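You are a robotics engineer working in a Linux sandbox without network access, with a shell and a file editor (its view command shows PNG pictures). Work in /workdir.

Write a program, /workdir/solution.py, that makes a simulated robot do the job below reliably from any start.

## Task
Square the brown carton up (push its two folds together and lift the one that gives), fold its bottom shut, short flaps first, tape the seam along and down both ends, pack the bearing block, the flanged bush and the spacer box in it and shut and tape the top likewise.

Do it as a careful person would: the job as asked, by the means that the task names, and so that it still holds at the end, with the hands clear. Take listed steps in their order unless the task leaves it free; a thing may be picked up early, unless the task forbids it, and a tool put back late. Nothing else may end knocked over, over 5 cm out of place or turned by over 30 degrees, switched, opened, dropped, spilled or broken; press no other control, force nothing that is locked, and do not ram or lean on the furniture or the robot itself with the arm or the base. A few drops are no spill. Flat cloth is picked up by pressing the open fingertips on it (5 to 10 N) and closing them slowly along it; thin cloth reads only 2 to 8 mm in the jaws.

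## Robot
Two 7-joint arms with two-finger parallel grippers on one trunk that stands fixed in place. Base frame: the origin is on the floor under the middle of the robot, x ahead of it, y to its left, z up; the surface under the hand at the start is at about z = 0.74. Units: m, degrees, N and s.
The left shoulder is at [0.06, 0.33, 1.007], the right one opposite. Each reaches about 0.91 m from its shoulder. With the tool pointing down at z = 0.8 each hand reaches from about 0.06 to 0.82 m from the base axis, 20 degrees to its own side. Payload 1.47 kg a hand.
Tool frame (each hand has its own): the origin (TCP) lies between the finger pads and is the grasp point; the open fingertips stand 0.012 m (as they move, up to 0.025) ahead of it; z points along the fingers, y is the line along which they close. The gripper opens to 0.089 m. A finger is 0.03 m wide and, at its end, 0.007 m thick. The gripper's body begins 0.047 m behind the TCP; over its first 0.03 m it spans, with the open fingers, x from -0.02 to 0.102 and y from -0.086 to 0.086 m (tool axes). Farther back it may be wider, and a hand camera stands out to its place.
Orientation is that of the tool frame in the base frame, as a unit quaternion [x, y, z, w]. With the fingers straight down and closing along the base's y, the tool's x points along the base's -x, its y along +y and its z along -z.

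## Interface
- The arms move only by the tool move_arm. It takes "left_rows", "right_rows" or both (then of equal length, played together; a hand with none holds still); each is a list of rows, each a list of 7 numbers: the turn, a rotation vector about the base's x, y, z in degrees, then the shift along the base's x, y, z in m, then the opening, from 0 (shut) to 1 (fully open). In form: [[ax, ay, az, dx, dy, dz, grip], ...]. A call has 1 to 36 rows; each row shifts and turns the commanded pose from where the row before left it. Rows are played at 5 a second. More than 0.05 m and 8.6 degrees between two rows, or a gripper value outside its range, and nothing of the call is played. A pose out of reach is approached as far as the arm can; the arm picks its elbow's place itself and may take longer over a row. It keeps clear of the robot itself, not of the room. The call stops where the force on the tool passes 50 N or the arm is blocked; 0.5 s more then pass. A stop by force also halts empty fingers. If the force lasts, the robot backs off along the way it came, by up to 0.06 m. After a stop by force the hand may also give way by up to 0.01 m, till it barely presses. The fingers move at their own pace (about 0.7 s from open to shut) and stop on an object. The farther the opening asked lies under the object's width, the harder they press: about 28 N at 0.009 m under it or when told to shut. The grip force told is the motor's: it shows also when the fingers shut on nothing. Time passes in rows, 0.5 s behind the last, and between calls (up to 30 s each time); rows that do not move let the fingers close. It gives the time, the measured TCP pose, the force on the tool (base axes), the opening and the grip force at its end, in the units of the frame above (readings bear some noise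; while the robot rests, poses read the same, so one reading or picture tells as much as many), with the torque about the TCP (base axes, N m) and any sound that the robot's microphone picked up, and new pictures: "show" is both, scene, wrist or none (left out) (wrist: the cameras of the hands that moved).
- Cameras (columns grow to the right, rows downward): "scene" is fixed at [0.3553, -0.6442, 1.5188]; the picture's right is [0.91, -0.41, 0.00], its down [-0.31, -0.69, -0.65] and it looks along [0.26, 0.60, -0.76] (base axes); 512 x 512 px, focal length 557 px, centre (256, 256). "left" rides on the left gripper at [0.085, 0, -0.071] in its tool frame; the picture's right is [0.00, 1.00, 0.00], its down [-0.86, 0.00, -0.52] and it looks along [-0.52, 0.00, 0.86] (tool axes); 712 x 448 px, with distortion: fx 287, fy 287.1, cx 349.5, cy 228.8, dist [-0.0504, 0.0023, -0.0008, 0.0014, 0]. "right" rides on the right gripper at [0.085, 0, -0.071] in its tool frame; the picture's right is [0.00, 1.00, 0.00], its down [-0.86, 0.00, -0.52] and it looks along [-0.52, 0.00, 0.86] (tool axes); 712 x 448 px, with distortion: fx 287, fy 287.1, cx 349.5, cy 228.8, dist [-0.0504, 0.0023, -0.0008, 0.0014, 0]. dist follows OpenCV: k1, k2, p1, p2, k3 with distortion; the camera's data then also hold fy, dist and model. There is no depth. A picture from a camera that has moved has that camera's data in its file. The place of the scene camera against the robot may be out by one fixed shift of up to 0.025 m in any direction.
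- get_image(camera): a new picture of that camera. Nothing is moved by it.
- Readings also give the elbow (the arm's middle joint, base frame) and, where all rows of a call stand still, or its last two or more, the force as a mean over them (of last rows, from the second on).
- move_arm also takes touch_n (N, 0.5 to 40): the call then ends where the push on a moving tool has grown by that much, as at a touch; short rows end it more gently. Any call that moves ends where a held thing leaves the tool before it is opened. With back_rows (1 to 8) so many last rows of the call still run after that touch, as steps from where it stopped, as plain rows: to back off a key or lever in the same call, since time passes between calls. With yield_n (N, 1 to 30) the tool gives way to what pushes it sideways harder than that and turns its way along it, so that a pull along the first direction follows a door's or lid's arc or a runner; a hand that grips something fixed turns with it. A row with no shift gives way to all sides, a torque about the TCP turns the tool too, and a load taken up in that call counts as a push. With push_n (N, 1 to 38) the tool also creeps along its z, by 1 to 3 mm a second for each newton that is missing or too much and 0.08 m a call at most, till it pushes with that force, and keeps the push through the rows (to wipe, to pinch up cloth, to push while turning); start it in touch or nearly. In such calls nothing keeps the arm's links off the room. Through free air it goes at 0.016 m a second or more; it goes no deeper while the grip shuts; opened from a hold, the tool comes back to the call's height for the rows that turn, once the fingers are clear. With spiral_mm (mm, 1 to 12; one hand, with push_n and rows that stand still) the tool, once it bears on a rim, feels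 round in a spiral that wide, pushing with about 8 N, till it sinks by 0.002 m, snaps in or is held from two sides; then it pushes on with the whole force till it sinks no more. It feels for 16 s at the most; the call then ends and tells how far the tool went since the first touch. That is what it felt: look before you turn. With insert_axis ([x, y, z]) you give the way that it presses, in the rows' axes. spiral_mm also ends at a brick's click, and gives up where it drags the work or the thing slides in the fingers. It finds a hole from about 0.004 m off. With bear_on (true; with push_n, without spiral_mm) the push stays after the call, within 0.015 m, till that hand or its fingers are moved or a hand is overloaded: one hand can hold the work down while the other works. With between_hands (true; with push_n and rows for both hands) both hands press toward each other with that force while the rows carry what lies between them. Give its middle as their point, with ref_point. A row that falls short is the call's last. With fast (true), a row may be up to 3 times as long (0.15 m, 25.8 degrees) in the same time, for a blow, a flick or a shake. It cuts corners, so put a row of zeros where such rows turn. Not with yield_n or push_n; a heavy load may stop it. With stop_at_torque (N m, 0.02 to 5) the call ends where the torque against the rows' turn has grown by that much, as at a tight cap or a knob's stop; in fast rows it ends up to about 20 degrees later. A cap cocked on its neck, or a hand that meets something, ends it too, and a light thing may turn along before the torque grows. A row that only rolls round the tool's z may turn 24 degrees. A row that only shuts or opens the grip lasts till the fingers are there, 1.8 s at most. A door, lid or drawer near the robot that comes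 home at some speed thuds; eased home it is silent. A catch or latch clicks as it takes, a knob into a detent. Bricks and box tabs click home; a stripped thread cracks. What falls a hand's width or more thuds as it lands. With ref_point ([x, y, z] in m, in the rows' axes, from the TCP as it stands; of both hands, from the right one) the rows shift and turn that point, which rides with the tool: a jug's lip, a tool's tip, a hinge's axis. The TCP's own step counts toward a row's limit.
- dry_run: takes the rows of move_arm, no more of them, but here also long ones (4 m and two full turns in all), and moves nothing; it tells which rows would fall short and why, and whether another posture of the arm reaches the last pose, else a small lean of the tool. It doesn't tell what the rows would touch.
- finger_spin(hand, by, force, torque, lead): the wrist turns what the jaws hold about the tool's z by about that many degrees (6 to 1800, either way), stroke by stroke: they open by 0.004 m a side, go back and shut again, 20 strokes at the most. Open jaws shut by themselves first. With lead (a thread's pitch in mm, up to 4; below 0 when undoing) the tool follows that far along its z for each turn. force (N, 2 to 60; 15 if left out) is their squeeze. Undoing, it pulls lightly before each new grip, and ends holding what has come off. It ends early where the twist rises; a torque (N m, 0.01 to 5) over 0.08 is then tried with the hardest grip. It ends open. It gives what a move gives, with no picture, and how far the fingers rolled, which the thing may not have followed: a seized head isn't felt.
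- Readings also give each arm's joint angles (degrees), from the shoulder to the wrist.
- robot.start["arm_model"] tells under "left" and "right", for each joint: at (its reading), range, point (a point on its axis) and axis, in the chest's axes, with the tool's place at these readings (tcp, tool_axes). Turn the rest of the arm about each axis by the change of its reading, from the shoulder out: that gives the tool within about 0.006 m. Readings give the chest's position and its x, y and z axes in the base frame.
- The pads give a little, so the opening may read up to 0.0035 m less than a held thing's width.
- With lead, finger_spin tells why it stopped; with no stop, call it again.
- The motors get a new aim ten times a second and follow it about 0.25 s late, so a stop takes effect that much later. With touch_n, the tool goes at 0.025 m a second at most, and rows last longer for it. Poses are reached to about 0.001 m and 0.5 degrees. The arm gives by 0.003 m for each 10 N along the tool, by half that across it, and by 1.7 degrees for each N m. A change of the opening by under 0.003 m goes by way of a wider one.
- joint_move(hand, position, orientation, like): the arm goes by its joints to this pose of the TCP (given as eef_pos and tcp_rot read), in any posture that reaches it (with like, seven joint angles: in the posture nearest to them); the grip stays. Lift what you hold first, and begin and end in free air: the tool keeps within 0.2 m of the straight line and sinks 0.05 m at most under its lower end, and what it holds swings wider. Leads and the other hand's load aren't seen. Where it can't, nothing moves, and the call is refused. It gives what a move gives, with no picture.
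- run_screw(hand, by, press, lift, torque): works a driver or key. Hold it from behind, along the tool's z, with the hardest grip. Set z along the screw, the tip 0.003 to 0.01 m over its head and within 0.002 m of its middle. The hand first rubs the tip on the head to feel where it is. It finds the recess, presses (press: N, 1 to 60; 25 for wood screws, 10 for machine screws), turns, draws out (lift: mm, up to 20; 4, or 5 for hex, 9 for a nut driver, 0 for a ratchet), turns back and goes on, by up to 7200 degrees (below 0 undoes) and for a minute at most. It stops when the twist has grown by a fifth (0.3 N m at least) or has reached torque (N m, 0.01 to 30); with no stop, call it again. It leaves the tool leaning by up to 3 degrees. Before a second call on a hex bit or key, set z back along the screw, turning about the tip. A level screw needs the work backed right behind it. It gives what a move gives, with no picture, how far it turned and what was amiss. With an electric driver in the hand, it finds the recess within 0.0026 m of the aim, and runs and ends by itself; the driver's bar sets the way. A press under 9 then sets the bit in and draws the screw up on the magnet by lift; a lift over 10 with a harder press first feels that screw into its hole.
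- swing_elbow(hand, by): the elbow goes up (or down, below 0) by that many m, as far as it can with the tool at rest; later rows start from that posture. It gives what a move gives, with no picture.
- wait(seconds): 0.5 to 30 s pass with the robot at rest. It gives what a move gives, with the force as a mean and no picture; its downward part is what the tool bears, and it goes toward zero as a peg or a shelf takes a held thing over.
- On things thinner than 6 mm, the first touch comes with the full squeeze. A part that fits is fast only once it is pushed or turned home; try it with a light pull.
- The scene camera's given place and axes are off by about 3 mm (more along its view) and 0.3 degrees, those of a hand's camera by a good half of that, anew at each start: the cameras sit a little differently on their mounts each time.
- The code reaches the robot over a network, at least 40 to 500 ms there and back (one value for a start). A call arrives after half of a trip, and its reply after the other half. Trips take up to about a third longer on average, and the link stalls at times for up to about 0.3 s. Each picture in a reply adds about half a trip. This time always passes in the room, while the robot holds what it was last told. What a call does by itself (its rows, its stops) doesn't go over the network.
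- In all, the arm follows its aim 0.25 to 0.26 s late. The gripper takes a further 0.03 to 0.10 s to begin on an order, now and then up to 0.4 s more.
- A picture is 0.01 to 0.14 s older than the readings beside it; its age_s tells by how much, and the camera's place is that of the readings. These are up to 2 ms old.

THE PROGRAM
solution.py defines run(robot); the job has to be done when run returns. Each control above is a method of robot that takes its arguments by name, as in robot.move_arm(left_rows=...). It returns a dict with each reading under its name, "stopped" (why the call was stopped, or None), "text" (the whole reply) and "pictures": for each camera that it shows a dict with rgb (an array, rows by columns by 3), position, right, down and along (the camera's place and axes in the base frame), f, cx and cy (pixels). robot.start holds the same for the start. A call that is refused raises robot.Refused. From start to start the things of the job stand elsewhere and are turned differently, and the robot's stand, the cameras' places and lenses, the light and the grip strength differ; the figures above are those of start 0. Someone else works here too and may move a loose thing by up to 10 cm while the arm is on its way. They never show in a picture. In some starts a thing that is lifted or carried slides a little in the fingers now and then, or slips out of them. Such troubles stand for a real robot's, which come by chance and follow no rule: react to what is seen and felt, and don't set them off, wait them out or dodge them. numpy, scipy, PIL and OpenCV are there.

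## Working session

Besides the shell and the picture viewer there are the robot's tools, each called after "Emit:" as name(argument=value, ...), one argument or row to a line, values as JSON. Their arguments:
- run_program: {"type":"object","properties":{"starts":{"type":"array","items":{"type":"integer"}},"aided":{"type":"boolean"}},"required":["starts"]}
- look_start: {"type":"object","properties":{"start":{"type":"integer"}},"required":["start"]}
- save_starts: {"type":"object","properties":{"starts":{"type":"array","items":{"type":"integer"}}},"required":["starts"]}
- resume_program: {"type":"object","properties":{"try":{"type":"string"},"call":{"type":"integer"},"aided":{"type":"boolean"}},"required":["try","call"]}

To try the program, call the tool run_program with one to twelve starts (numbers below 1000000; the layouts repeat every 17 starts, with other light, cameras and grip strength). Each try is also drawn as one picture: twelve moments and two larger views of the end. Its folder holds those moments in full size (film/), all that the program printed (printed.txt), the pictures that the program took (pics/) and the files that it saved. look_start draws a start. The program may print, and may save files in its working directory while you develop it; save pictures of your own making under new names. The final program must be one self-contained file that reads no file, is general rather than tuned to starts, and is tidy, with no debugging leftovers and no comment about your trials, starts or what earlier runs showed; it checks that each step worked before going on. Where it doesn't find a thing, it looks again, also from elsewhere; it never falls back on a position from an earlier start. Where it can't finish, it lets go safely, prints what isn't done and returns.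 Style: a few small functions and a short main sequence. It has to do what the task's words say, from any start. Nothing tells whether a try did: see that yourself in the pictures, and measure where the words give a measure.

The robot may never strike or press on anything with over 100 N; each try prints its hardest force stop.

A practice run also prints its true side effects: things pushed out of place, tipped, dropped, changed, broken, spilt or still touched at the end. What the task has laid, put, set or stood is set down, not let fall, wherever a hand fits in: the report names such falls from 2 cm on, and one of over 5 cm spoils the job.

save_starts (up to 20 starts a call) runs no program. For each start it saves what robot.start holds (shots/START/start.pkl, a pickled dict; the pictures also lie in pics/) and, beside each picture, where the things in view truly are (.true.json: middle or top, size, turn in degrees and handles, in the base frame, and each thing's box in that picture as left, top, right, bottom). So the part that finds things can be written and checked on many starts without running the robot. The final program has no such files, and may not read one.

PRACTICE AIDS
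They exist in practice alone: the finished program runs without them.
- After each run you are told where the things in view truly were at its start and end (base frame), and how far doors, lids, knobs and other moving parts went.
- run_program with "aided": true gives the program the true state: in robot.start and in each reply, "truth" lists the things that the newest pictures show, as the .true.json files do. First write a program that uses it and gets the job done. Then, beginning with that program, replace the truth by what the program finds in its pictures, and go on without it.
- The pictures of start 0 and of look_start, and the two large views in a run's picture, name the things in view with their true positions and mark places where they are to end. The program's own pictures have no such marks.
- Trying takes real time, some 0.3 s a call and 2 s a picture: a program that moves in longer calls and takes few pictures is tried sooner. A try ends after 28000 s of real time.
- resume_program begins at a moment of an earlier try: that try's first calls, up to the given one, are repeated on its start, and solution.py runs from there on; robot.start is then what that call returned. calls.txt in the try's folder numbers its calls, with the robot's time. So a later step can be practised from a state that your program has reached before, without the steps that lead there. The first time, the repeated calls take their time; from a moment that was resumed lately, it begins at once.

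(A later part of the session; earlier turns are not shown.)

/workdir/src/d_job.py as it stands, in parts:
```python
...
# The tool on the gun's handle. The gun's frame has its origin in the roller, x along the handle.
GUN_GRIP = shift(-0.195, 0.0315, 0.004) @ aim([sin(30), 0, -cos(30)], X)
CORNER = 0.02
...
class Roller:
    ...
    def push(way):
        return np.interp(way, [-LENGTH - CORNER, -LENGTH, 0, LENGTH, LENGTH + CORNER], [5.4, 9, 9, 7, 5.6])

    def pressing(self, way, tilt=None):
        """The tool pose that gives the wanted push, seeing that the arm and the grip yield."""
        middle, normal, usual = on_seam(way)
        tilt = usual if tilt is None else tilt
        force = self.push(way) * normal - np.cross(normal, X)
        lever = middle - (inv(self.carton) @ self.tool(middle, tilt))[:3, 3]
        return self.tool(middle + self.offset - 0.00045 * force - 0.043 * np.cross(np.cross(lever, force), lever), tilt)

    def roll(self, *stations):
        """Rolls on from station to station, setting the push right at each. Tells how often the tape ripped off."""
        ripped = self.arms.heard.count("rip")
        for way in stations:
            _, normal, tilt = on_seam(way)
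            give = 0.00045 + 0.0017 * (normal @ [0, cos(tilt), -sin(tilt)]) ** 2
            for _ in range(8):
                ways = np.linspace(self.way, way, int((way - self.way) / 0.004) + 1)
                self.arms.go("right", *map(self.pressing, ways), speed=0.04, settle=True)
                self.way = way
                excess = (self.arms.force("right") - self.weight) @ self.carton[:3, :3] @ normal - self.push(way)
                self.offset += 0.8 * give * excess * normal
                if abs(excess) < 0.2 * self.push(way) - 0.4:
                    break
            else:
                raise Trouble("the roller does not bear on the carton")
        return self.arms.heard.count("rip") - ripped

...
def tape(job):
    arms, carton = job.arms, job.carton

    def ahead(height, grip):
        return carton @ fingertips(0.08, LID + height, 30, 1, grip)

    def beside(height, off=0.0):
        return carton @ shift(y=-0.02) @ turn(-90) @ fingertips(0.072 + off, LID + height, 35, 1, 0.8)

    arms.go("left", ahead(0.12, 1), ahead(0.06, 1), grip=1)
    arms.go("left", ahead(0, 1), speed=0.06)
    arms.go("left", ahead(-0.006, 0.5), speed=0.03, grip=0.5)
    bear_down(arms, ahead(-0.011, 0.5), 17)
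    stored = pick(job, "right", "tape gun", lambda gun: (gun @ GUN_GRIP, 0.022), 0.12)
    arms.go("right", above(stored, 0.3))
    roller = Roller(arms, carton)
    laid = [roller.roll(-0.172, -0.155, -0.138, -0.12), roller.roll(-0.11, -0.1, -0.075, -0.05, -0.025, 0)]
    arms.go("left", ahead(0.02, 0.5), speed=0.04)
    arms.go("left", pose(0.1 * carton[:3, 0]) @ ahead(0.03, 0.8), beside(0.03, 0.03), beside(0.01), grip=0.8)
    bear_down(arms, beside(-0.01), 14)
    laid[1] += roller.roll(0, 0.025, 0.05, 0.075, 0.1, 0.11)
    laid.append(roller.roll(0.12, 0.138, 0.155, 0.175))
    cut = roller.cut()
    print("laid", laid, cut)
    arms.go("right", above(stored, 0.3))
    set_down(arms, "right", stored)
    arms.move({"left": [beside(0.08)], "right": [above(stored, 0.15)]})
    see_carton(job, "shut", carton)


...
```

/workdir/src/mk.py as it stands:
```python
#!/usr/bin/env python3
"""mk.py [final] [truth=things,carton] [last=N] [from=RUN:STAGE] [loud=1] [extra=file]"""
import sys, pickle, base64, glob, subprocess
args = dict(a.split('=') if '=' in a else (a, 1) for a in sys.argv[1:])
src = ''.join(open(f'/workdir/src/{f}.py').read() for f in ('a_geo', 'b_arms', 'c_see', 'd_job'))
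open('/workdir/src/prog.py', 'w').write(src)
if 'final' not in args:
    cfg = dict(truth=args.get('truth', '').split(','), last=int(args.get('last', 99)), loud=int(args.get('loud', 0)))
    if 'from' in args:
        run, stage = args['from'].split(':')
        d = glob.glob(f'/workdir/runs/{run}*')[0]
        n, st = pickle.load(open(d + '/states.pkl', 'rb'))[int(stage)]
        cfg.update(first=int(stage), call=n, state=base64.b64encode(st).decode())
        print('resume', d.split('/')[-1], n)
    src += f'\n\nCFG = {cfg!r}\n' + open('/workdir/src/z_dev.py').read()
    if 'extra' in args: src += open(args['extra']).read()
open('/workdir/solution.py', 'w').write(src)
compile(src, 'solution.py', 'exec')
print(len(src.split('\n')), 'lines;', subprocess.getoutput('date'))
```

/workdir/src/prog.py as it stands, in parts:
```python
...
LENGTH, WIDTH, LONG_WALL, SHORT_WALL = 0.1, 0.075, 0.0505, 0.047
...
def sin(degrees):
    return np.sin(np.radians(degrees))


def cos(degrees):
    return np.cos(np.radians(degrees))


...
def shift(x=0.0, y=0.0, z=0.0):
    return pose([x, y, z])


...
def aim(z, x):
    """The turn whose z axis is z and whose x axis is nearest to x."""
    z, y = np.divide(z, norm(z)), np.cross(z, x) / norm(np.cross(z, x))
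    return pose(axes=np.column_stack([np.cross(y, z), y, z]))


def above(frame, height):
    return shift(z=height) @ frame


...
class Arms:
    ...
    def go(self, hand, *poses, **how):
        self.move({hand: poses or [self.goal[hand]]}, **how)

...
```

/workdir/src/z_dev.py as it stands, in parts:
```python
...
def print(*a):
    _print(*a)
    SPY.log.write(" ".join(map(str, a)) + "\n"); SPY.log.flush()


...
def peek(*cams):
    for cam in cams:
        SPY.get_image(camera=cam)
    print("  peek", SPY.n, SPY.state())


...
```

```bash
cd /workdir && cat src/c_see.py src/z_dev.py mk.py off.py dev/lg.sh dev/mont.py
```

```text
# ---------------------------------------------------------------- seeing

def tinted(picture, brown=0):
    """Adds each pixel's brightness, redness and blueness, as logarithms and relative to brown."""
    red, green, blue = cv2.split(np.log(cv2.GaussianBlur(np.float32(picture["rgb"]), (0, 0), 0.8) + 8))
    return dict(picture, tints=np.dstack([green, red - green, blue - green]) - brown)


def brown_of(picture):
    """The table's tints in a picture that it mostly fills; they take out a camera's colour cast."""
    return np.median(tinted(picture)["tints"][120:280, 160:550], axis=(0, 1))


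def lens(picture):
    matrix = np.array([[picture["f"], 0, picture["cx"]], [0, picture["fy"], picture["cy"]], [0, 0, 1]])
    camera = pose(picture["position"], np.transpose([picture["right"], picture["down"], picture["along"]]))
    return matrix, np.array(picture["dist"], float), camera


def on_plane(picture, pixels, frame):
    """Where the pixels' rays meet the frame's xy plane, in that frame."""
    matrix, distortion, camera = lens(picture)
    camera = inv(frame) @ camera
    flat = cv2.undistortPoints(np.float64(pixels).reshape(-1, 1, 2), matrix, distortion)[:, 0]
    rays = np.c_[flat, np.ones(len(flat))] @ camera[:3, :3].T
    return np.float32(camera[:2, 3] + rays[:, :2] * camera[2, 3] / np.maximum(-rays[:, 2:], 0.05))


def blobs(picture, colour):
    mask = cv2.morphologyEx(np.uint8(colour(*cv2.split(picture["tints"]))), cv2.MORPH_OPEN, np.ones((3, 3)))
    return [c for c in cv2.findContours(mask, cv2.RETR_EXTERNAL, cv2.CHAIN_APPROX_NONE)[0] if len(c) > 20]


def wood(bright, red, blue):
    return (bright > -0.6) & (abs(red) < 0.08) & (abs(blue) < 0.15)


def white(bright, red, blue):
    return (bright > -0.2) & (red < -0.07) & (red > -0.35) & (blue > 0.16)


def find_room(pictures):
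    """The x of the table's near edge, and that of the leaflet's foot."""
    def nearest(colour):
        outlines = [on_plane(picture, blob, shift(z=TABLE)) for picture in pictures for blob in blobs(picture, colour)]
        points = np.vstack([[[1.0, 0]]] + [o for o in outlines if cv2.contourArea(o) > 0.02])
        return points[abs(points[:, 1]) < 0.25, 0]
    edge, foot = nearest(wood).min(), nearest(white)
    return edge, foot[foot > min(edge + 0.2, 0.99)].min()


def find_part(pictures, name):
    return None


def find_gun(pictures):
    return None


def find_carton(pictures, shape, guess):
    return None




# ================================================================ DEV
import pickle, sys, base64, traceback, time as _time
np.set_printoptions(precision=4, suppress=True, linewidth=200)
FL = ["left bottom flap", "right bottom flap", "front bottom flap", "back bottom flap", "left top flap", "right top flap", "front top flap", "back top flap"]
LIM = np.array([[-175, 175], [-116, 118], [-175, 175], [-3, 181], [-175, 175], [-95, 178], [-175, 175]])


class Spy:
    def __init__(s, robot):
        s.r, s.start, s.Refused, s.n, s.truth, s.t, s.looks, s.arms = robot, robot.start, robot.Refused, CFG.get("call", 0), {}, robot.start.get("time", 0), [], None
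        s.log = open("log.txt", "w")

    def where(s):
        fs = [f for f in traceback.extract_stack() if f.name not in ("move", "play", "go", "both", "call", "where", "look", "unwind", "<lambda>", "<listcomp>")]
        return "/".join(f"{f.name}:{f.lineno}" for f in fs[-2:] if f.name != "run")

    def __getattr__(s, name):
        def call(**kw):
            s.n += 1
            r = getattr(s.r, name)(**kw)
            s.t = r.get("time") or s.t
            t = r.get("truth")
            for x in ((t["things"] if isinstance(t, dict) else t) if t else []):
                s.truth[x["name"]] = dict(x, t=s.t, n=s.n)
            line = f"{s.n} t={s.t:.0f} {name[:5]} {s.where()}"
            flag = ""
            if "left_eef_pos" in r:
                for h in SIDE:
                    if h + "_rows" in kw or kw.get("hand") == h or norm(r[h + "_force"]) > 3:
                        T = pose(r[h + "_eef_pos"], Rotation.from_quat(r[h + "_tcp_rot"]).as_matrix())
                        e = step(s.arms.goal[h], T) * (name == "move_arm")
                        F = np.array(r.get(h + "_mean force", r[h + "_force"]))
                        q = np.array(r[h + "_joint angles"])
                        line += f" |{h[0]} p={np.round(T[:3, 3], 3).tolist()} e={np.round(e[3:] * 1000).astype(int).tolist()},{norm(e[:3]):.0f} F={F.round(1).tolist()} w={r[h + '_width'] * 1000:.1f} J={np.round(q).astype(int).tolist()}".replace(", ", ",")
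                        if norm(e[3:]) > 0.005 + 0.001 * norm(F) and not r["stopped"] or norm(e[:3]) > 5: flag += " ERR"
                        if np.minimum(q - LIM[:, 0], LIM[:, 1] - q).min() < 6: flag += " LIM"
                        if norm(F) > 28: flag += " FORCE"
                hd = r["text"].partition("heard: ")[2].partition("\n")[0]
                if hd: line += " heard " + hd
                if hd.replace("rip", "").replace("snap", "").strip(", "): flag += " SOUND"
                if r["stopped"]:
                    line += " STOP " + r["stopped"][11:70]
                    if "as was asked" not in r["stopped"] and ("left the tool" not in r["stopped"] or f"{s.arms.carrying} hand" in r["stopped"]): flag += " STOP"
            s.log.write(line + flag + "\n"); s.log.flush()
            if flag: _print("!" + flag, line)
            return r
        return call

    def fresh(s):
        return {k: x for k, x in s.truth.items() if x["n"] >= s.n - 1}

    def state(s):
        T = s.fresh()
        g = lambda n: f"{T['brown carton ' + n]['now']:.0f}" if "brown carton " + n in T else "?"
        return " ".join(["walls", g("left wall"), g("right wall"), g("back wall"), "bot"] + [g(n) for n in FL[:4]] + ["top"] + [g(n) for n in FL[4:]])


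_print = print
def print(*a):
    _print(*a)
    SPY.log.write(" ".join(map(str, a)) + "\n"); SPY.log.flush()


def true_carton(T, shape, guess):
    if shape == "flat":
        if "brown carton" in T:
            c = T["brown carton"]
            return shift(*c["centre"][:2], TABLE) @ turn(c["yaw"] + 90), 0
        a, b = np.array(T["brown carton left bottom flap"]["pivot"]), np.array(T["brown carton back bottom flap"]["pivot"])
        ax = np.array(T["brown carton left wall"]["axis"])
        return shift(*a[:2], TABLE) @ aim(UP, -ax) @ shift(0.047, -0.025), 0
    loc = {"brown carton": [0, 0, -0.07675], "brown carton back wall": [0, 0, 0.07675], "brown carton left wall": [0, 0.10175, 0], "brown carton right wall": [0, -0.10175, 0]}
    P, Q = [], []
    for n, x in T.items():
        if n in loc:
            P.append(loc[n]); Q.append(x["centre"])
        elif n.endswith("flap") and n.startswith("brown"):
            w, e = n.split()[2:4]
            s = 1 if e == "top" else -1
            P.append({"left": [s * .047, .1, 0], "right": [s * .047, -.1, 0], "front": [s * .0505, 0, -.075], "back": [s * .0505, 0, .075]}[w]); Q.append(x["pivot"])
    P, Q = np.array(P), np.array(Q)
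    R = Rotation.align_vectors(Q - Q.mean(0), P - P.mean(0))[0].as_matrix()
    c = Q.mean(0) - R @ P.mean(0)
    axes = np.c_[R, -R].T
    return shift(c[0], c[1], guess[2, 3]) @ aim(UP, axes[np.argmax(axes @ guess[:3, 0])]), (round(c[2] - guess[2, 3], 4), round(np.degrees(np.arccos(min(1, axes[:, 2].max()))), 1))


def true_thing(T, name):
    x = T.get("red tape gun" if name == "tape gun" else name)
    if x is None: return None
    if name == "tape gun": return pose(x["centre"]) @ turn(x["yaw"]) @ shift(0.140, -0.0485)
    return shift(*x["centre"][:2], TABLE) @ turn(0 if "bush" in name else x["yaw"])


def fmt(T):
    return "None" if T is None else f"({T[0, 3]:.3f},{T[1, 3]:.3f},{heading(T):.1f})"


def dif(A, B, sym=360):
    if A is None or B is None: return "n/a"
    D = inv(A) @ B
    return f"[{D[0, 3] * 1000:.1f},{D[1, 3] * 1000:.1f},{(heading(D) + sym / 2) % sym - sym / 2:.1f}]"


_find, _find_carton = find, find_carton
def find(pictures, name, *a):
    v = _find(pictures, name, *a)
    t = true_thing(SPY.fresh(), name)
    SPY.looks.append(dict(kind=name, n=SPY.n, k=len(pictures), truth=SPY.fresh(), args=a, got=v))
    (print if CFG.get("loud") or v is None and "things" not in CFG["truth"] else lambda *a: SPY.log.write(" ".join(a) + "\n"))("  see", str(SPY.n), name, "true", fmt(t), "vis", fmt(v), dif(t, v, 180))
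    return (t if t is not None else v) if "things" in CFG["truth"] else v


def find_carton(pictures, shape, guess, *a):
    t0 = _time.process_time()
    v = _find_carton(pictures, shape, guess, *a)
    try:
        t, extra = true_carton(SPY.fresh(), shape, guess)
    except Exception:
        t, extra = None, ""
    SPY.looks.append(dict(kind="carton", shape=shape, guess=guess, n=SPY.n, k=len(pictures), truth=SPY.fresh(), true=t, got=v))
    if t is not None:
        print(f"  {SPY.n} {shape}: off plan {dif(guess, t)} {extra} vis {dif(t, v)} {SPY.state()}".replace("np.float64", ""))
    else:
        print(f"  {SPY.n} {shape}: seen {fmt(v)} off plan {dif(guess, v)} cpu {_time.process_time() - t0:.1f}")
    return t if "carton" in CFG["truth"] else v


def peek(*cams):
    for cam in cams:
        SPY.get_image(camera=cam)
    print("  peek", SPY.n, SPY.state())


def run(robot):
    global SPY
    SPY = Spy(robot)
    if "state" in CFG:
        job, arms = Job.__new__(Job), Arms.__new__(Arms)
        job.__dict__, arms.__dict__ = pickle.loads(base64.b64decode(CFG["state"]))
        job.arms, arms.robot = arms, SPY
    else:
        job = Job(SPY)
    SPY.arms = job.arms
    states = {}
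    try:
        for i in range(CFG.get("first", 0), min(len(STEPS), CFG.get("last", 99) + 1)):
            a = {k: v for k, v in job.arms.__dict__.items() if k != "robot"}
            a["reply"] = {k: v for k, v in a["reply"].items() if k not in ("pictures", "truth")}
            states[i] = (SPY.n, pickle.dumps(({k: v for k, v in job.__dict__.items() if k != "arms"}, a)))
            print(f"S{i} {STEPS[i][0]} call {SPY.n} t={SPY.t:.0f}" + (f" work {fmt(job.work)}" if i == 1 else ""))
            STEPS[i][1](job)
        else:
            a = {k: v for k, v in job.arms.__dict__.items() if k != "robot"}
            a["reply"] = {k: v for k, v in a["reply"].items() if k not in ("pictures", "truth")}
            states[i + 1] = (SPY.n, pickle.dumps(({k: v for k, v in job.__dict__.items() if k != "arms"}, a)))
            print(f"DONE call {SPY.n} t={SPY.t:.0f}")
    except (Trouble, robot.Refused) as e:
        print("TROUBLE", SPY.n, repr(e)[:200], [f"{f.name}:{f.lineno}" for f in traceback.extract_tb(e.__traceback__)][1:5])
    except Exception:
        print(traceback.format_exc()[-900:])
    pickle.dump(states, open("states.pkl", "wb")); pickle.dump(SPY.looks, open("looks.pkl", "wb"))
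#!/bin/bash
# lg.sh RUN from to [nojoints]
f=$(ls -d /workdir/runs/$1* | head -1)/log.txt
awk -v a=$2 -v b=$3 '$1+0>=a && $1+0<=b' $f | sed 's/ move_//' | if [ -n "$4" ]; then sed 's/ J=[^ ]*//g'; else cat; fi
#!/usr/bin/env python3
"""mont.py cols width files... -> v/a.png"""
import sys,os
from PIL import Image, ImageDraw
nc=int(sys.argv[1]); w=int(sys.argv[2]); fs=sys.argv[3:]
ims=[]
for f in fs:
    crop=None
    if '@' in f: f,c=f.split('@'); crop=tuple(int(x) for x in c.split(','))
    im=Image.open(f).convert('RGB')
    if crop: im=im.crop(crop)
    ims.append((im,f))
h=int(w*min(im.height/im.width for im,_ in ims))
nr=(len(ims)+nc-1)//nc
M=Image.new('RGB',(w*nc,h*nr))
for k,(im,f) in enumerate(ims):
    s=min(w/im.width,h/im.height)
    im=im.resize((int(im.width*s),int(im.height*s)),Image.LANCZOS)
    d=ImageDraw.Draw(im); p=f.split('/'); d.text((3,3),(p[-3][4:]+' ' if len(p)>2 else '')+p[-1][:-4],fill=(0,255,255))
    M.paste(im,((k%nc)*w,(k//nc)*h))
M.save('/workdir/v/a.png')cat: mk.py: No such file or directory
cat: off.py: No such file or directory
```

```bash
cd /workdir/src && cat a_geo.py b_arms.py mk.py off.py x1.py t1.py
```

```text
"""Erects the brown carton, tapes its bottom, packs three parts in it and tapes its top."""
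import cv2
import numpy as np
from numpy.linalg import inv, norm
from scipy.spatial.transform import Rotation

X, Y, UP = np.eye(3)
SIDE = {"left": 1, "right": -1}
TABLE = 0.74
POSTURE = [25.0, 10.0, -15.0, 110.0, 10.0, 60.0, 0.0]

# The carton: half its inner length and width, half the height of its long and short walls.
LENGTH, WIDTH, LONG_WALL, SHORT_WALL = 0.1, 0.075, 0.0505, 0.047
FLAP, BOARD = 0.075, 0.0035
LID = LONG_WALL + BOARD


class Trouble(Exception):
    """A step did not work."""


class Slipped(Trouble):
    """What a hand carried has left it."""


def need(condition, trouble):
    if not condition:
        raise Trouble(trouble)


# ---------------------------------------------------------------- geometry

def sin(degrees):
    return np.sin(np.radians(degrees))


def cos(degrees):
    return np.cos(np.radians(degrees))


def pose(position=(0, 0, 0), axes=np.eye(3)):
    frame = np.eye(4)
    frame[:3, :3], frame[:3, 3] = axes, position
    return frame


def shift(x=0.0, y=0.0, z=0.0):
    return pose([x, y, z])


def turn(degrees, axis=UP):
    return pose(axes=Rotation.from_rotvec(axis * np.radians(degrees)).as_matrix())


def aim(z, x):
    """The turn whose z axis is z and whose x axis is nearest to x."""
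    z, y = np.divide(z, norm(z)), np.cross(z, x) / norm(np.cross(z, x))
    return pose(axes=np.column_stack([np.cross(y, z), y, z]))


def above(frame, height):
    return shift(z=height) @ frame


def heading(frame):
    return np.degrees(np.arctan2(frame[1, 0], frame[0, 0]))


def step(a, b):
    """The turn and shift from pose a to pose b, as a row has them."""
    return np.r_[np.degrees(Rotation.from_matrix(b[:3, :3] @ a[:3, :3].T).as_rotvec()), b[:3, 3] - a[:3, 3]]


def apart(a, b):
    return norm(a[:3, 3] - b[:3, 3])


def between(a, b, share):
    """A level pose part of the way from a to b."""
    return pose(step(a, b)[3:] * share) @ a @ turn(step(a, b)[2] * share)


def wrist(tool):
    """A tool pose as lean, roll and position; blending these never winds the wrist up."""
    axis = np.cross(-UP, tool[:3, 2])
    lean = axis * np.arccos(np.clip(-tool[2, 2], -1, 1)) / max(norm(axis), 1e-9)
    return np.r_[np.degrees(lean), heading(Rotation.from_rotvec(-lean).as_matrix() @ tool[:3, :3]), tool[:3, 3]]


def from_wrist(values):
    return pose(values[4:], Rotation.from_rotvec(np.radians(values[:3])).as_matrix()) @ turn(values[3]) @ aim(-UP, X)


def fingertips(y, z, lean, camera, grip):
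    """The tool, leaning towards +y, with one edge of its fingertips at (0, y, z).

    The edge is that on the camera's side, which is towards +y (camera = 1) or -y (camera = -1).
    """
    ahead = np.interp(grip, [0, 0.5, 0.65, 0.8, 1], [0.0245, 0.0237, 0.0216, 0.0185, 0.0126])
    return shift(0, y, z) @ aim([0, -sin(lean), -cos(lean)], camera * Y) @ shift(-0.015, 0, -ahead)


def watching(eye, target):
    """The tool pose that has the hand's camera at eye, looking at target."""
    along = np.subtract(target, eye)
    return pose(eye) @ aim(along, np.cross(along, X)) @ inv(shift(0.085, 0, -0.071) @ aim([-0.517, 0, 0.856], Y))


def in_reach(hand, tool):
    x, y, z, _ = inv(tool) @ [0.06, 0.33 * SIDE[hand], 1.007, 1]
    return np.hypot(np.hypot(x, y) - 0.076, z + 0.247) < 0.62 and -150 < wrist(tool)[3] * SIDE[hand] < 120


# ---------------------------------------------------------------- moving

class Arms:
    """Moves the hands through poses and keeps the newest readings."""

    def __init__(self, robot):
        self.robot, self.reply, self.heard, self.carrying = robot, robot.start, [], None
        self.goal = {hand: self.at(hand) for hand in SIDE}
        self.grip, self.brown = dict.fromkeys(SIDE, 1.0), {}

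    def at(self, hand):
        return pose(self.reply[hand + "_eef_pos"], Rotation.from_quat(self.reply[hand + "_tcp_rot"]).as_matrix())

    def force(self, hand):
        return np.array(self.reply.get(hand + "_mean force", self.reply[hand + "_force"]))

    def width(self, hand):
        return self.reply[hand + "_width"]

    def move(self, ways, speed=0.2, grip=None, settle=False, **options):
        """Takes each hand in ways through its list of poses, the hands in step."""
        if grip is not None:
            self.grip.update(dict.fromkeys(ways, float(grip)))
        path, last = [], np.array([wrist(self.goal[hand]) for hand in ways])
        for poses in zip(*ways.values()):
            change = np.array([wrist(tool) for tool in poses]) - last
            count = max(max(norm(c[4:]) * 5 / speed, (norm(c[:3]) + abs(c[3])) / 8.5) for c in change)
            path += [[from_wrist(w) for w in last + change * share] for share in np.linspace(0, 1, int(count) + 2)[1:]]
            last = last + change
        path += path[-1:] * (3 if settle else 0)
        while path:
            count = len(path) if len(path) <= 36 else 32
            stopped = self.play(list(ways), path[:count], options)
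            if "left the tool" in stopped:
                if f"{self.carrying} hand" in stopped:
                    raise Slipped(stopped)
                row = int(stopped.split("row ")[1].split()[0])
                return self.move(dict(zip(ways, zip(*path[row - 1:]))), speed, **options)
            if stopped:
                return need("as was asked" in stopped, stopped)
            path = path[count:]

    def play(self, hands, path, options):
        rows = {hand + "_rows": [] for hand in hands}
        for poses in path:
            for hand, tool in zip(hands, poses):
                rows[hand + "_rows"].append(step(self.goal[hand], tool).tolist() + [self.grip[hand]])
                self.goal[hand] = tool
        self.reply = self.robot.move_arm(**rows, **options)
        self.heard += self.reply["text"].partition("heard: ")[2].partition("\n")[0].split(", ")
        for hand in SIDE:
            fell_short = apart(self.goal[hand], self.at(hand)) > 0.006 + 0.001 * norm(self.force(hand))
            if fell_short or self.reply["stopped"]:
                self.goal[hand] = self.at(hand)
        return self.reply["stopped"] or ""

    def go(self, hand, *poses, **how):
        self.move({hand: poses or [self.goal[hand]]}, **how)

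    def both(self, place, values, **how):
        """Moves both hands through place(side, value) for each of the values."""
        self.move({hand: [place(side, value) for value in values] for hand, side in SIDE.items()}, **how)

    def unwind(self, hand, tool):
        """Goes to a pose in free air with the arm in its easiest posture."""
        self.reply = self.robot.joint_move(hand=hand, position=tool[:3, 3].tolist(), like=POSTURE,
                                           orientation=Rotation.from_matrix(tool[:3, :3]).as_quat().tolist())
        self.goal[hand] = self.at(hand) if self.reply["stopped"] else tool
        need(not self.reply["stopped"], self.reply["stopped"])

    def look(self, *hands):
        self.move({hand: [self.goal[hand]] for hand in hands})
        pictures = {hand: self.robot.get_image(camera=hand)["pictures"][hand] for hand in hands}
        return [tinted(picture, self.brown.setdefault(hand, brown_of(picture))) for hand, picture in pictures.items()]


#!/usr/bin/env python3
"""mk.py [final] [truth=things,carton] [last=N] [from=RUN:STAGE] [loud=1] [extra=file]"""
import sys, pickle, base64, glob, subprocess
args = dict(a.split('=') if '=' in a else (a, 1) for a in sys.argv[1:])
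src = ''.join(open(f'/workdir/src/{f}.py').read() for f in ('a_geo', 'b_arms', 'c_see', 'd_job'))
open('/workdir/src/prog.py', 'w').write(src)
if 'final' not in args:
    cfg = dict(truth=args.get('truth', '').split(','), last=int(args.get('last', 99)), loud=int(args.get('loud', 0)))
    if 'from' in args:
        run, stage = args['from'].split(':')
        d = glob.glob(f'/workdir/runs/{run}*')[0]
        n, st = pickle.load(open(d + '/states.pkl', 'rb'))[int(stage)]
        cfg.update(first=int(stage), call=n, state=base64.b64encode(st).decode())
        print('resume', d.split('/')[-1], n)
    src += f'\n\nCFG = {cfg!r}\n' + open('/workdir/src/z_dev.py').read()
    if 'extra' in args: src += open(args['extra']).read()
open('/workdir/solution.py', 'w').write(src)
compile(src, 'solution.py', 'exec')
print(len(src.split('\n')), 'lines;', subprocess.getoutput('date'))
"""offline helpers"""
import sys, glob, pickle, json, re, numpy as np, cv2, importlib, subprocess
from PIL import Image
src = ''.join(open(f'/workdir/src/{f}.py').read() for f in ('a_geo', 'b_arms', 'c_see', 'd_job'))
exec(src)
dev = open('/workdir/src/z_dev.py').read()
exec(dev[dev.index('def true_carton'):dev.index('_find, _find_carton')])
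np.set_printoptions(precision=3, suppress=True, linewidth=200)
def load(f):
    p = json.load(open(f[:-4] + '.json')); p['rgb'] = np.array(Image.open(f).convert('RGB')); p['file'] = f; return p
def looks(run, kinds=None):
    d = glob.glob(f'/workdir/runs/{run}*')[0]
    calls = [int(l.split()[0]) for l in open(d + '/log.txt') if re.match(r'\d+ t=\d+ get_i', l)]
    files = sorted(glob.glob(d + '/pics/*.png'), key=lambda f: int(f.split('/')[-1].split('_')[0]))
    fs = dict(zip(calls[::-1], files[::-1]))
    first = sorted(x for x in glob.glob('/workdir/runs/*_' + d.split('_')[-1]) if glob.glob(x + '/pics/005_left.png') and glob.glob(x + '/log.txt'))[0]
    brown = {h: brown_of(load(glob.glob(f'{first}/pics/00[56]_{h}.png')[0])) for h in SIDE}
    for L in pickle.load(open(d + '/looks.pkl', 'rb')):
        if kinds and L['kind'] not in kinds: continue
        ps = [load(fs[n]) for n in range(L['n'] - L['k'] + 1, L['n'] + 1)]
        yield dict(L, run=d.split('/')[-1], pics=[tinted(p, brown[p['file'][:-4].split('_')[-1]]) for p in ps])
def save(im, f='/workdir/v/a.png'): Image.fromarray(np.uint8(np.clip(im, 0, 255))).save(f)
def sheet(ims, nc, scale=1.0):
    ims = [cv2.resize(np.uint8(np.clip(i, 0, 255)), None, fx=scale, fy=scale, interpolation=cv2.INTER_AREA) for i in ims]
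    ims += [ims[0] * 0] * (-len(ims) % nc)
    save(np.vstack([np.hstack(ims[i:i + nc]) for i in range(0, len(ims), nc)]))

def crease2(arms, hand, flap):
    arms.go(hand, flap @ folding(0, lift=0.05), flap @ folding(0, lift=0.008), grip=0)
    lo = 0
    for top in (95, 105, 115):
        arms.go(hand, *[flap @ folding(angle) for angle in range(lo, top + 1, 5)], speed=0.05); lo = top
        peek(hand); print(arms.force(hand))
    arms.go(hand, *[flap @ folding(angle, lift=0) for angle in (100, 85, 70, 55, 40)], flap @ folding(10, lift=0.05)); peek(hand)

def fsf(job):
    for hand, yaw in ("left", 0), ("right", 180):
        crease2(job.arms, hand, hinge(job.carton, yaw))
        job.arms.go(hand, shift(0, 0.1 * SIDE[hand], 0.03) @ job.arms.goal[hand])
    swivel(job, np.interp(job.work[0, 3], [0.48, 0.56], [58, 68]), "half shut")
STEPS[5] = STEPS[10] = ("short", fsf)
from off import *
ims=[]
for r in ('028_start9','028_start16'):
    seen=set()
    for L in looks(r, list(PARTS)+['tape gun']):
        for p in L['pics']:
            if p['file'] not in seen: seen.add(p['file']); ims.append(p['rgb'])
sheet(ims,3,0.8)
```

View /workdir/runs/033_start16/pics/186_right.png

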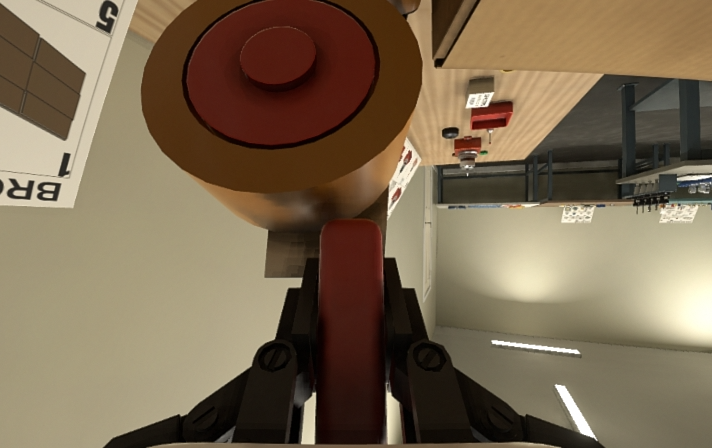

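```bash
cd /workdir && dev/lg.sh 031 135 200 1 | cut -c1-220; echo; dev/lg.sh 032 135 152 1 | cut -c1-220; ls runs/031_start16/pics runs/031_start16/film; ls runs
```

```text
135 t=243 get_i fold_long_flaps:532/see_carton:308
  135 folded: off plan [5.2,-1.9,1.5] ((0.0008), (0.0)) vis n/a walls 90 90 90 bot 86 87 35 42 top 0 -0 1 -1
136 t=249 tape:622 |l p=[0.498,0.03,0.997] e=[-1,1,-1],0 F=[-0.3,-0.3,0.8] w=88.9
137 t=250 tape:623 |l p=[0.501,0.029,0.944] e=[2,-1,6],0 F=[1.1,-1.4,10.5] w=90.5
138 t=251 tape:624 |l p=[0.494,0.031,0.947] e=[1,-1,5],0 F=[-2.3,0.8,10.6] w=48.7
139 t=253 tape:625/bear_down:605 |l p=[0.495,0.031,0.946] e=[1,-1,9],1 F=[-2.2,1.4,15.6] w=44.4
140 t=256 tape:626/pick:320 |l p=[0.495,0.031,0.946] e=[1,-1,10],1 F=[-1.9,1.1,15.9] w=44.4 |r p=[0.583,-0.584,0.892] e=[0,-2,-1],0 F=[-0.6,0.2,0.4] w=88.6
141 t=257 tape:626/pick:321 |l p=[0.495,0.031,0.946] e=[1,-1,10],1 F=[-1.8,0.7,16.2] w=44.4 |r p=[0.583,-0.584,0.893] e=[0,-2,0],0 F=[0.2,0.1,0.1] w=88.6
142 t=257 get_i tape:626/pick:321
143 t=258 tape:626/pick:326 |l p=[0.495,0.031,0.946] e=[1,-1,10],1 F=[-3.2,0.3,16.6] w=44.4 |r p=[0.583,-0.584,0.814] e=[0,-2,1],0 F=[0.1,0.5,-0.4] w=46.1
144 t=260 tape:626/pick:327 |l p=[0.495,0.031,0.946] e=[1,-1,9],1 F=[-1.7,1.5,16.3] w=44.4 |r p=[0.582,-0.583,0.774] e=[-1,-1,1],0 F=[0.4,0.6,0.2] w=46.1
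145 t=261 tape:626/pick:330 |l p=[0.495,0.031,0.946] e=[1,-1,10],1 F=[-1.9,0.9,15.9] w=44.4 |r p=[0.582,-0.583,0.774] e=[0,-1,1],0 F=[0.1,0.2,1.0] w=22.2
146 t=264 tape:627 |l p=[0.495,0.031,0.946] e=[1,-1,9],1 F=[-1.8,1.1,16.8] w=44.4 |r p=[0.582,-0.582,1.073] e=[-1,0,0],0 F=[-0.1,-0.1,-4.0] w=22.2
147 t=270 tape:628/__init__:555 |l p=[0.495,0.031,0.946] e=[1,-1,9],1 F=[-1.6,0.9,15.7] w=44.4 |r p=[0.71,-0.06,1.059] e=[-1,0,-1],0 F=[-0.0,0.1,-4.6] w=22.2
148 t=272 tape:629/roll:581 |l p=[0.495,0.031,0.946] e=[1,-1,9],1 F=[-2.0,1.0,16.1] w=44.4 |r p=[0.693,-0.056,1.062] e=[2,-4,1],2 F=[4.7,-2.1,-4.0] w=22.4
149 t=274 tape:629/roll:581 |l p=[0.495,0.031,0.946] e=[1,-1,9],1 F=[-2.2,1.4,16.2] w=44.4 |r p=[0.693,-0.056,1.078] e=[2,-4,0],2 F=[4.8,-2.0,-4.2] w=22.4 heard rip
150 t=276 tape:629/roll:581 |l p=[0.495,0.031,0.946] e=[1,-1,9],1 F=[-2.6,1.2,16.4] w=44.4 |r p=[0.693,-0.055,1.095] e=[2,-4,0],2 F=[4.6,-1.8,-4.2] w=22.4 heard rip
151 t=278 tape:629/roll:581 |l p=[0.494,0.031,0.946] e=[1,-1,9],1 F=[-3.2,1.4,16.6] w=44.4 |r p=[0.692,-0.055,1.113] e=[2,-4,0],2 F=[4.8,-2.4,-4.8] w=22.4 heard rip
152 t=280 tape:629/roll:581 |l p=[0.495,0.031,0.946] e=[1,-1,9],1 F=[-1.9,1.0,15.8] w=44.4 |r p=[0.687,-0.052,1.125] e=[1,-3,4],1 F=[3.2,-1.7,-0.2] w=22.4 heard rip
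153 t=282 tape:629/roll:581 |l p=[0.495,0.031,0.946] e=[1,-1,9],1 F=[-2.0,0.8,15.9] w=44.4 |r p=[0.686,-0.052,1.125] e=[1,-3,5],1 F=[3.5,-1.2,0.4] w=22.4
154 t=283 tape:629/roll:581 |l p=[0.495,0.031,0.946] e=[1,-1,9],1 F=[-2.1,1.0,16.1] w=44.4 |r p=[0.686,-0.053,1.125] e=[1,-3,5],2 F=[3.8,-1.4,0.6] w=22.4
155 t=285 tape:629/roll:581 |l p=[0.495,0.031,0.946] e=[1,-1,9],1 F=[-1.8,1.0,16.0] w=44.4 |r p=[0.686,-0.052,1.125] e=[1,-3,6],2 F=[3.6,-1.4,1.4] w=22.4
156 t=286 tape:629/roll:581 |l p=[0.495,0.031,0.946] e=[1,-1,9],1 F=[-1.7,0.5,15.8] w=44.4 |r p=[0.686,-0.053,1.125] e=[0,-4,7],2 F=[3.8,-1.7,3.4] w=22.4
157 t=289 tape:629/roll:581 |l p=[0.495,0.031,0.946] e=[1,-1,9],1 F=[-3.2,0.6,16.4] w=44.9 |r p=[0.666,-0.046,1.127] e=[4,-6,9],4 F=[8.2,-1.9,4.6] w=24.9
158 t=291 tape:629/roll:581 |l p=[0.495,0.031,0.946] e=[1,-1,9],1 F=[-3.0,0.7,16.1] w=44.4 |r p=[0.637,-0.032,1.128] e=[-1,-2,10],1 F=[1.4,-0.4,7.8] w=22.5 heard rip
159 t=293 tape:629/roll:581 |l p=[0.495,0.031,0.946] e=[1,-1,10],1 F=[-2.7,0.4,16.0] w=44.4 |r p=[0.637,-0.032,1.128] e=[-2,-1,9],1 F=[1.1,-0.6,6.6] w=22.5
160 t=294 tape:629/roll:581 |l p=[0.495,0.031,0.946] e=[1,-1,10],1 F=[-2.8,0.5,15.9] w=44.4 |r p=[0.637,-0.032,1.128] e=[-2,-1,8],1 F=[0.8,-0.4,5.6] w=22.5
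161 t=297 tape:629/roll:581 |l p=[0.495,0.031,0.946] e=[1,-1,10],1 F=[-2.6,0.5,16.1] w=44.4 |r p=[0.614,-0.024,1.128] e=[-1,-2,8],1 F=[0.8,-0.5,5.4] w=22.5 heard rip
162 t=299 tape:629/roll:581 |l p=[0.495,0.031,0.946] e=[1,-1,9],1 F=[-2.9,0.6,16.1] w=44.4 |r p=[0.591,-0.014,1.128] e=[-2,-2,7],1 F=[1.0,-0.4,4.9] w=22.5 heard rip
163 t=301 tape:630 |l p=[0.493,0.031,0.949] e=[-1,-1,-18],0 F=[0.1,-1.0,0.9] w=44.4 STOP row 4 (left hand): the held thing left the tool; the comman STOP

136 t=249 tape:620 |l p=[0.498,0.03,0.998] e=[-1,0,0],0 F=[0.5,0.4,0.4] w=88.7
137 t=250 tape:621 |l p=[0.501,0.028,0.944] e=[2,-2,6],1 F=[1.5,-1.2,10.1] w=90.9
138 t=251 tape:622 |l p=[0.495,0.031,0.947] e=[1,-1,5],0 F=[0.5,0.4,7.8] w=51.3
139 t=253 tape:623/bear_down:603 |l p=[0.495,0.032,0.946] e=[1,0,9],1 F=[-1.7,1.2,15.6] w=45.1
140 t=257 tape:624/pick:320 |l p=[0.495,0.032,0.946] e=[1,0,9],1 F=[-1.8,1.9,15.2] w=45.1 |r p=[0.584,-0.584,0.894] e=[1,-2,1],0 F=[1.2,0.3,0.3] w=88.6
141 t=258 tape:624/pick:321 |l p=[0.495,0.032,0.946] e=[1,0,9],1 F=[-2.1,1.2,15.8] w=45.1 |r p=[0.583,-0.584,0.893] e=[1,-2,0],0 F=[0.1,0.1,-0.0] w=88.6
142 t=258 get_i tape:624/pick:321
143 t=260 tape:624/pick:326 |l p=[0.495,0.032,0.946] e=[1,0,9],1 F=[-2.2,0.6,16.5] w=45.1 |r p=[0.583,-0.583,0.813] e=[0,-1,0],0 F=[0.2,0.2,0.3] w=45.9
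144 t=262 tape:624/pick:327 |l p=[0.495,0.032,0.946] e=[1,0,9],1 F=[-2.8,1.3,15.4] w=45.1 |r p=[0.583,-0.584,0.773] e=[0,-1,0],0 F=[0.3,-0.5,-0.2] w=45.9
145 t=263 tape:624/pick:330 |l p=[0.495,0.032,0.946] e=[1,0,9],1 F=[-2.0,1.0,15.9] w=45.1 |r p=[0.582,-0.583,0.773] e=[0,-1,0],0 F=[-0.4,-0.6,0.0] w=21.8
146 t=266 tape:625 |l p=[0.495,0.032,0.946] e=[1,0,9],1 F=[-2.7,1.8,17.5] w=45.1 |r p=[0.582,-0.583,1.073] e=[0,0,0],0 F=[0.0,0.3,-4.5] w=21.8
147 t=272 tape:626/__init__:553 |l p=[0.495,0.032,0.946] e=[1,0,9],1 F=[-2.4,1.0,16.4] w=45.1 |r p=[0.71,-0.06,1.059] e=[0,-1,-2],0 F=[-0.1,-0.2,-4.4] w=21.8
148 t=274 tape:627/roll:579 |l p=[0.495,0.032,0.946] e=[1,0,9],1 F=[-2.8,1.4,16.6] w=45.1 |r p=[0.693,-0.055,1.061] e=[2,-4,0],2 F=[4.9,-2.2,-3.9] w=21.8
149 t=276 tape:627/roll:579 |l p=[0.495,0.032,0.946] e=[1,0,9],1 F=[-2.9,1.4,16.6] w=45.1 |r p=[0.693,-0.055,1.077] e=[2,-4,-1],2 F=[4.5,-1.8,-4.8] w=21.8
150 t=278 tape:627/roll:579 |l p=[0.495,0.032,0.946] e=[1,0,9],1 F=[-3.0,1.2,16.6] w=45.1 |r p=[0.693,-0.054,1.095] e=[2,-3,0],2 F=[4.5,-1.8,-4.4] w=21.8
151 t=280 tape:627/roll:579 |l p=[0.495,0.032,0.946] e=[1,0,9],1 F=[-3.3,1.4,16.6] w=45.1 |r p=[0.692,-0.055,1.112] e=[2,-5,-1],2 F=[5.2,-2.0,-4.4] w=22.4
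152 t=282 tape:627/roll:579 |l p=[0.495,0.032,0.946] e=[1,0,9],1 F=[-2.8,1.3,16.2] w=45.1 |r p=[0.687,-0.052,1.123] e=[1,-3,2],2 F=[4.0,-1.4,-1.6] w=22.4
runs/031_start16/film:
00_0s.png
01_19s.png
02_41s.png
03_57s.png
04_73s.png
05_89s.png
06_123s.png
07_152s.png
08_180s.png
09_214s.png
10_270s.png
11_301s.png

runs/031_start16/pics:
107_right.json
107_right.png
111_left.json
111_left.png
113_left.json
113_left.png
115_left.json
115_left.png
118_left.json
118_left.png
123_right.json
123_right.png
125_right.json
125_right.png
127_right.json
127_right.png
129_right.json
129_right.png
143_left.json
143_left.png
144_right.json
144_right.png
149_left.json
149_left.png
151_right.json
151_right.png
166_left.json
166_left.png
167_right.json
167_right.png
175_right.json
175_right.png
002_start5
003_start0
004_start0
005_start0
006_start0
007_start5
008_start5
009_start5
010_start5
011_start5
012_start5
013_start5
014_start5
015_start5
016_start5
017_start5
018_start5
019_start5
020_start5
021_start5
022_start5
023_start5
024_start5
025_start5
026_start5
027_start5
028_start16
028_start9
029_start16
030_start16
031_start16
032_start16
033_start16
```

```bash
cd /workdir/src && python3 - <<'E'
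s=open('d_job.py').read()
s=s.replace("GUN_GRIP = shift(-0.195, 0.0315, 0.004) @ aim([sin(30), 0, -cos(30)], X)","GUN_GRIP = shift(-0.197, 0.0315, 0.002) @ aim([1, 0, -1], X)")
s=s.replace("""        return np.interp(way, [-LENGTH - CORNER, -LENGTH, 0, LENGTH, LENGTH + CORNER], [5.4, 9, 9, 7, 5.6])""",
"""        return np.interp(way, [-0.127, -0.115, -0.1, -0.09, 0, 0.09, 0.1, 0.115, 0.127],
                         [5.4, 2.5, 2, 8, 8.5, 6.8, 2.5, 2.5, 5.6])""")
s=s.replace("0.00045 * force - 0.043 *","0.00075 * force - 0.036 *")
s=s.replace("give = 0.00045 + 0.0017 *","give = 0.00075 + 0.0014 *")
s=s.replace("""    laid = [roller.roll(-0.172, -0.155, -0.138, -0.12), roller.roll(-0.11, -0.1, -0.075, -0.05, -0.025, 0)]""",
"""    peek("right")
    laid = [roller.roll(-0.172, -0.155, -0.138, -0.127), roller.roll(-0.09, -0.07, -0.045, -0.02, 0)]""")
s=s.replace("roller.roll(0, 0.025, 0.05, 0.075, 0.1, 0.11)","roller.roll(0, 0.025, 0.05, 0.07, 0.09)")
s=s.replace("roller.roll(0.12, 0.138, 0.155, 0.175)","roller.roll(0.13, 0.15, 0.172)")
s=s.replace("""    arms.go("right", above(stored, 0.3))
    roller = Roller""","""    peek("right")
    arms.go("right", above(stored, 0.3))
    peek("right")
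    roller = Roller""")
s=s.replace("""    print("laid", laid, cut)
""","""    print("laid", laid, cut); peek("right", "scene")
""")
open('d_job.py','w').write(s)
s=open('z_dev.py').read()
s=s.replace("        job.arms, arms.robot = arms, SPY\n","        job.arms, arms.robot = arms, SPY\n        arms.__dict__.setdefault('brown', {})\n")
open('z_dev.py','w').write(s)
E
./mk.py truth=things,carton from=031:7 last=9
```

```text
resume 031_start16 135
861 lines; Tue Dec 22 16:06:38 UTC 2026
```

Emit:
resume_program(
  try="031_start16",
  call=135,
  aided=true,
)

```text
start 16: the program ran to its end; ended at 509 s after 128 calls; force stops 0; side effects: none; picture: runs/034_start16/film.png
truly, at the start (base frame, m): brown carton middle [0.63, -0.145, 0.742], turned -90.0 degrees; bearing block middle [0.454, 0.109, 0.753], turned -87.0 degrees; brown carton inside top [0.585, -0.145, 0.818], turned -90.0 degrees; flanged bush middle [0.553, 0.025, 0.755], turned 26.0 degrees; spacer box middle [0.768, 0.0, 0.755], turned 84.0 degrees; brown carton back bottom flap middle [0.541, -0.295, 0.751], turned to 0.0 degrees (shut 90.0, open 0.0); brown carton front bottom flap middle [0.541, -0.145, 0.742], turned to 0.0 degrees (shut 90.0, open 0.0); brown carton left bottom flap middle [0.545, -0.12, 0.748], turned to 0.0 degrees (shut 90.0, open 0.0); brown carton right bottom flap middle [0.545, -0.32, 0.744], turned to -0.0 degrees (shut 90.0, open 0.0); brown carton back wall middle [0.63, -0.295, 0.751], turned to 178.0 degrees (shut 90.0, open 0.0); brown carton left wall middle [0.63, -0.12, 0.748], turned to 2.0 degrees (shut 90.0, open 0.0); brown carton right wall middle [0.63, -0.32, 0.744], turned to 2.0 degrees (shut 90.0, open 0.0)
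truly, at the end (base frame, m): brown carton middle [0.483, 0.005, 0.792], turned 89.0 degrees; bearing block middle [0.559, -0.053, 0.761], turned 89.0 degrees; flanged bush middle [0.56, 0.003, 0.759], turned -65.0 degrees; spacer box middle [0.56, 0.061, 0.763], turned 89.0 degrees; brown carton right top flap middle [0.561, 0.106, 0.877], turned to 1.1 degrees (shut 90.0, open 0.0); brown carton left top flap middle [0.558, -0.097, 0.877], turned to 0.0 degrees (shut 90.0, open 0.0); brown carton front top flap middle [0.482, 0.005, 0.881], turned to -0.9 degrees (shut 90.0, open 0.0); brown carton back top flap middle [0.637, 0.005, 0.881], turned to -1.2 degrees (shut 90.0, open 0.0); brown carton right wall middle [0.561, 0.107, 0.792], turned to 89.2 degrees (shut 90.0, open 0.0); brown carton left wall middle [0.558, -0.097, 0.792], turned to 89.2 degrees (shut 90.0, open 0.0); brown carton right bottom flap middle [0.561, 0.069, 0.745], turned to 89.7 degrees (shut 90.0, open 0.0); brown carton back wall middle [0.636, 0.005, 0.792], turned to 90.8 degrees (shut 90.0, open 0.0); brown carton left bottom flap middle [0.558, -0.058, 0.745], turned to 89.7 degrees (shut 90.0, open 0.0); brown carton front bottom flap middle [0.521, 0.005, 0.742], turned to 90.0 degrees (shut 90.0, open 0.0); brown carton back bottom flap middle [0.598, 0.006, 0.742], turned to 90.0 degrees (shut 90.0, open 0.0)
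truly, parts that move: brown carton back bottom flap turns from 90 (shut) to 0 (open) degrees: 0 at the start, 0 to 90.3 on the way, 90 at the end; brown carton front bottom flap turns from 90 (shut) to 0 (open) degrees: 0 at the start, 0 to 90.3 on the way, 90 at the end; brown carton left bottom flap turns from 90 (shut) to 0 (open) degrees: 0 at the start, 0 to 90 on the way, 89.7 at the end; brown carton right bottom flap turns from 90 (shut) to 0 (open) degrees: -0 at the start, -0 to 90 on the way, 89.7 at the end; brown carton back wall turns from 90 (shut) to 0 (open) degrees: 178 at the start, 90.2 to 178 on the way, 90.8 at the end; brown carton left wall turns from 90 (shut) to 0 (open) degrees: 2 at the start, 2 to 89.8 on the way, 89.2 at the end; brown carton right wall turns from 90 (shut) to 0 (open) degrees: 2 at the start, 2 to 89.8 on the way, 89.2 at the end; brown carton front top flap turns from 90 (shut) to 0 (open) degrees: 1.2 at the start, -0.9 to 1.2 on the way, -0.9 at the end
6] e=[-1,-4,0],0 F=[-2.7,-5.6,1.1] w=53.5 J=[-75,-58,98,147,151,69,-166]
! ERR 192 t=370 move_ turn_over:466/quarter_turn:453 |l p=[0.606,0.095,0.88] e=[3,4,11],8 F=[4.8,8.4,-0.7] w=54.1 J=[-1,80,33,23,20,116,-74] |r p=[0.518,-0.095,0.876] e=[0,-4,7],5 F=[-5.0,-8.0,0.2] w=53.5 J=[-115,-42,111,125,100,98,-94]
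! ERR ERR 193 t=373 move_ turn_over:466/quarter_turn:454 |l p=[0.604,0.094,0.856] e=[-4,-9,12],8 F=[0.3,0.2,-0.3] w=53.0 J=[-1,84,39,20,14,116,-75] |r p=[0.515,-0.098,0.851] e=[3,6,7],5 F=[-0.3,-0.5,0.0] w=52.6 J=[-117,-45,114,125,101,99,-97]
! ERR ERR 194 t=374 move_ turn_over:466/quarter_turn:455 |l p=[0.604,0.095,0.855] e=[-38,-79,-89],8 F=[0.7,-0.1,0.6] w=53.0 J=[-1,84,39,20,14,116,-75] |r p=[0.508,-0.114,0.847] e=[29,60,-97],3 F=[0.4,-1.1,0.1] w=52.6 J=[-120,-45,114,126,100,102,-98]
  200 on end: off plan [2.5,-1.9,0.0] ((0.0), (0.6)) vis n/a walls 89 89 91 bot 90 90 90 90 top 0 1 0 1
! LIM LIM 201 t=390 move_ turn_over:467/quarter_turn:450 |l p=[0.617,0.11,0.846] e=[2,-2,2],0 F=[0.3,-0.7,-0.3] w=52.8 J=[-37,49,49,105,46,46,-175] |r p=[0.509,-0.117,0.844] e=[1,1,0],0 F=[-0.6,-1.1,-0.2] w=52.8 J=[-73,-49,101,152,157,64,-176]
! LIM 202 t=392 move_ turn_over:467/quarter_turn:451 |l p=[0.608,0.093,0.845] e=[4,5,1],0 F=[2.6,5.5,-0.5] w=53.4 J=[-37,49,51,108,47,42,-175] |r p=[0.519,-0.098,0.845] e=[0,-4,1],0 F=[-2.5,-6.1,0.7] w=53.3 J=[-70,-60,102,150,160,64,-166]
! ERR ERR 203 t=396 move_ turn_over:467/quarter_turn:453 |l p=[0.606,0.096,0.836] e=[3,5,17],9 F=[4.5,7.4,-0.8] w=53.6 J=[1,86,31,16,20,116,-78] |r p=[0.517,-0.095,0.828] e=[-1,-3,9],5 F=[-3.5,-6.8,0.2] w=53.4 J=[-118,-48,116,124,104,100,-99]
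! ERR ERR 204 t=398 move_ turn_over:467/quarter_turn:454 |l p=[0.6,0.098,0.818] e=[-8,-5,24],6 F=[8.0,9.6,-2.1] w=54.2 J=[0,86,30,20,20,115,-76] |r p=[0.516,-0.096,0.81] e=[4,8,16],5 F=[-7.8,-9.4,2.3] w=53.8 J=[-120,-51,118,124,106,101,-100]
! ERR ERR 205 t=399 move_ turn_over:467/quarter_turn:455 |l p=[0.595,0.092,0.818] e=[-47,-82,-76],6 F=[-0.3,0.6,0.1] w=52.7 J=[0,86,31,20,20,115,-77] |r p=[0.513,-0.103,0.811] e=[34,71,-83],5 F=[0.7,0.6,-0.3] w=52.8 J=[-120,-50,117,125,105,101,-101]
  211 open: off plan [-8.7,2.8,1.1] ((-0.0016), (0.1)) vis n/a walls 89 89 91 bot 90 90 90 90 top 0 1 0 1
  223 open: off plan [0.0,-0.0,0.3] ((-0.0016), (0.1)) vis n/a walls 89 89 91 bot 90 90 90 90 top 0 1 -0 1
S9 pack the parts call 223 t=426
  263 open: off plan [-0.5,5.0,-0.8] ((-0.0017), (0.0)) vis n/a walls 89 89 91 bot 90 90 90 90 top 0 1 -1 -1
DONE call 263 t=508
```

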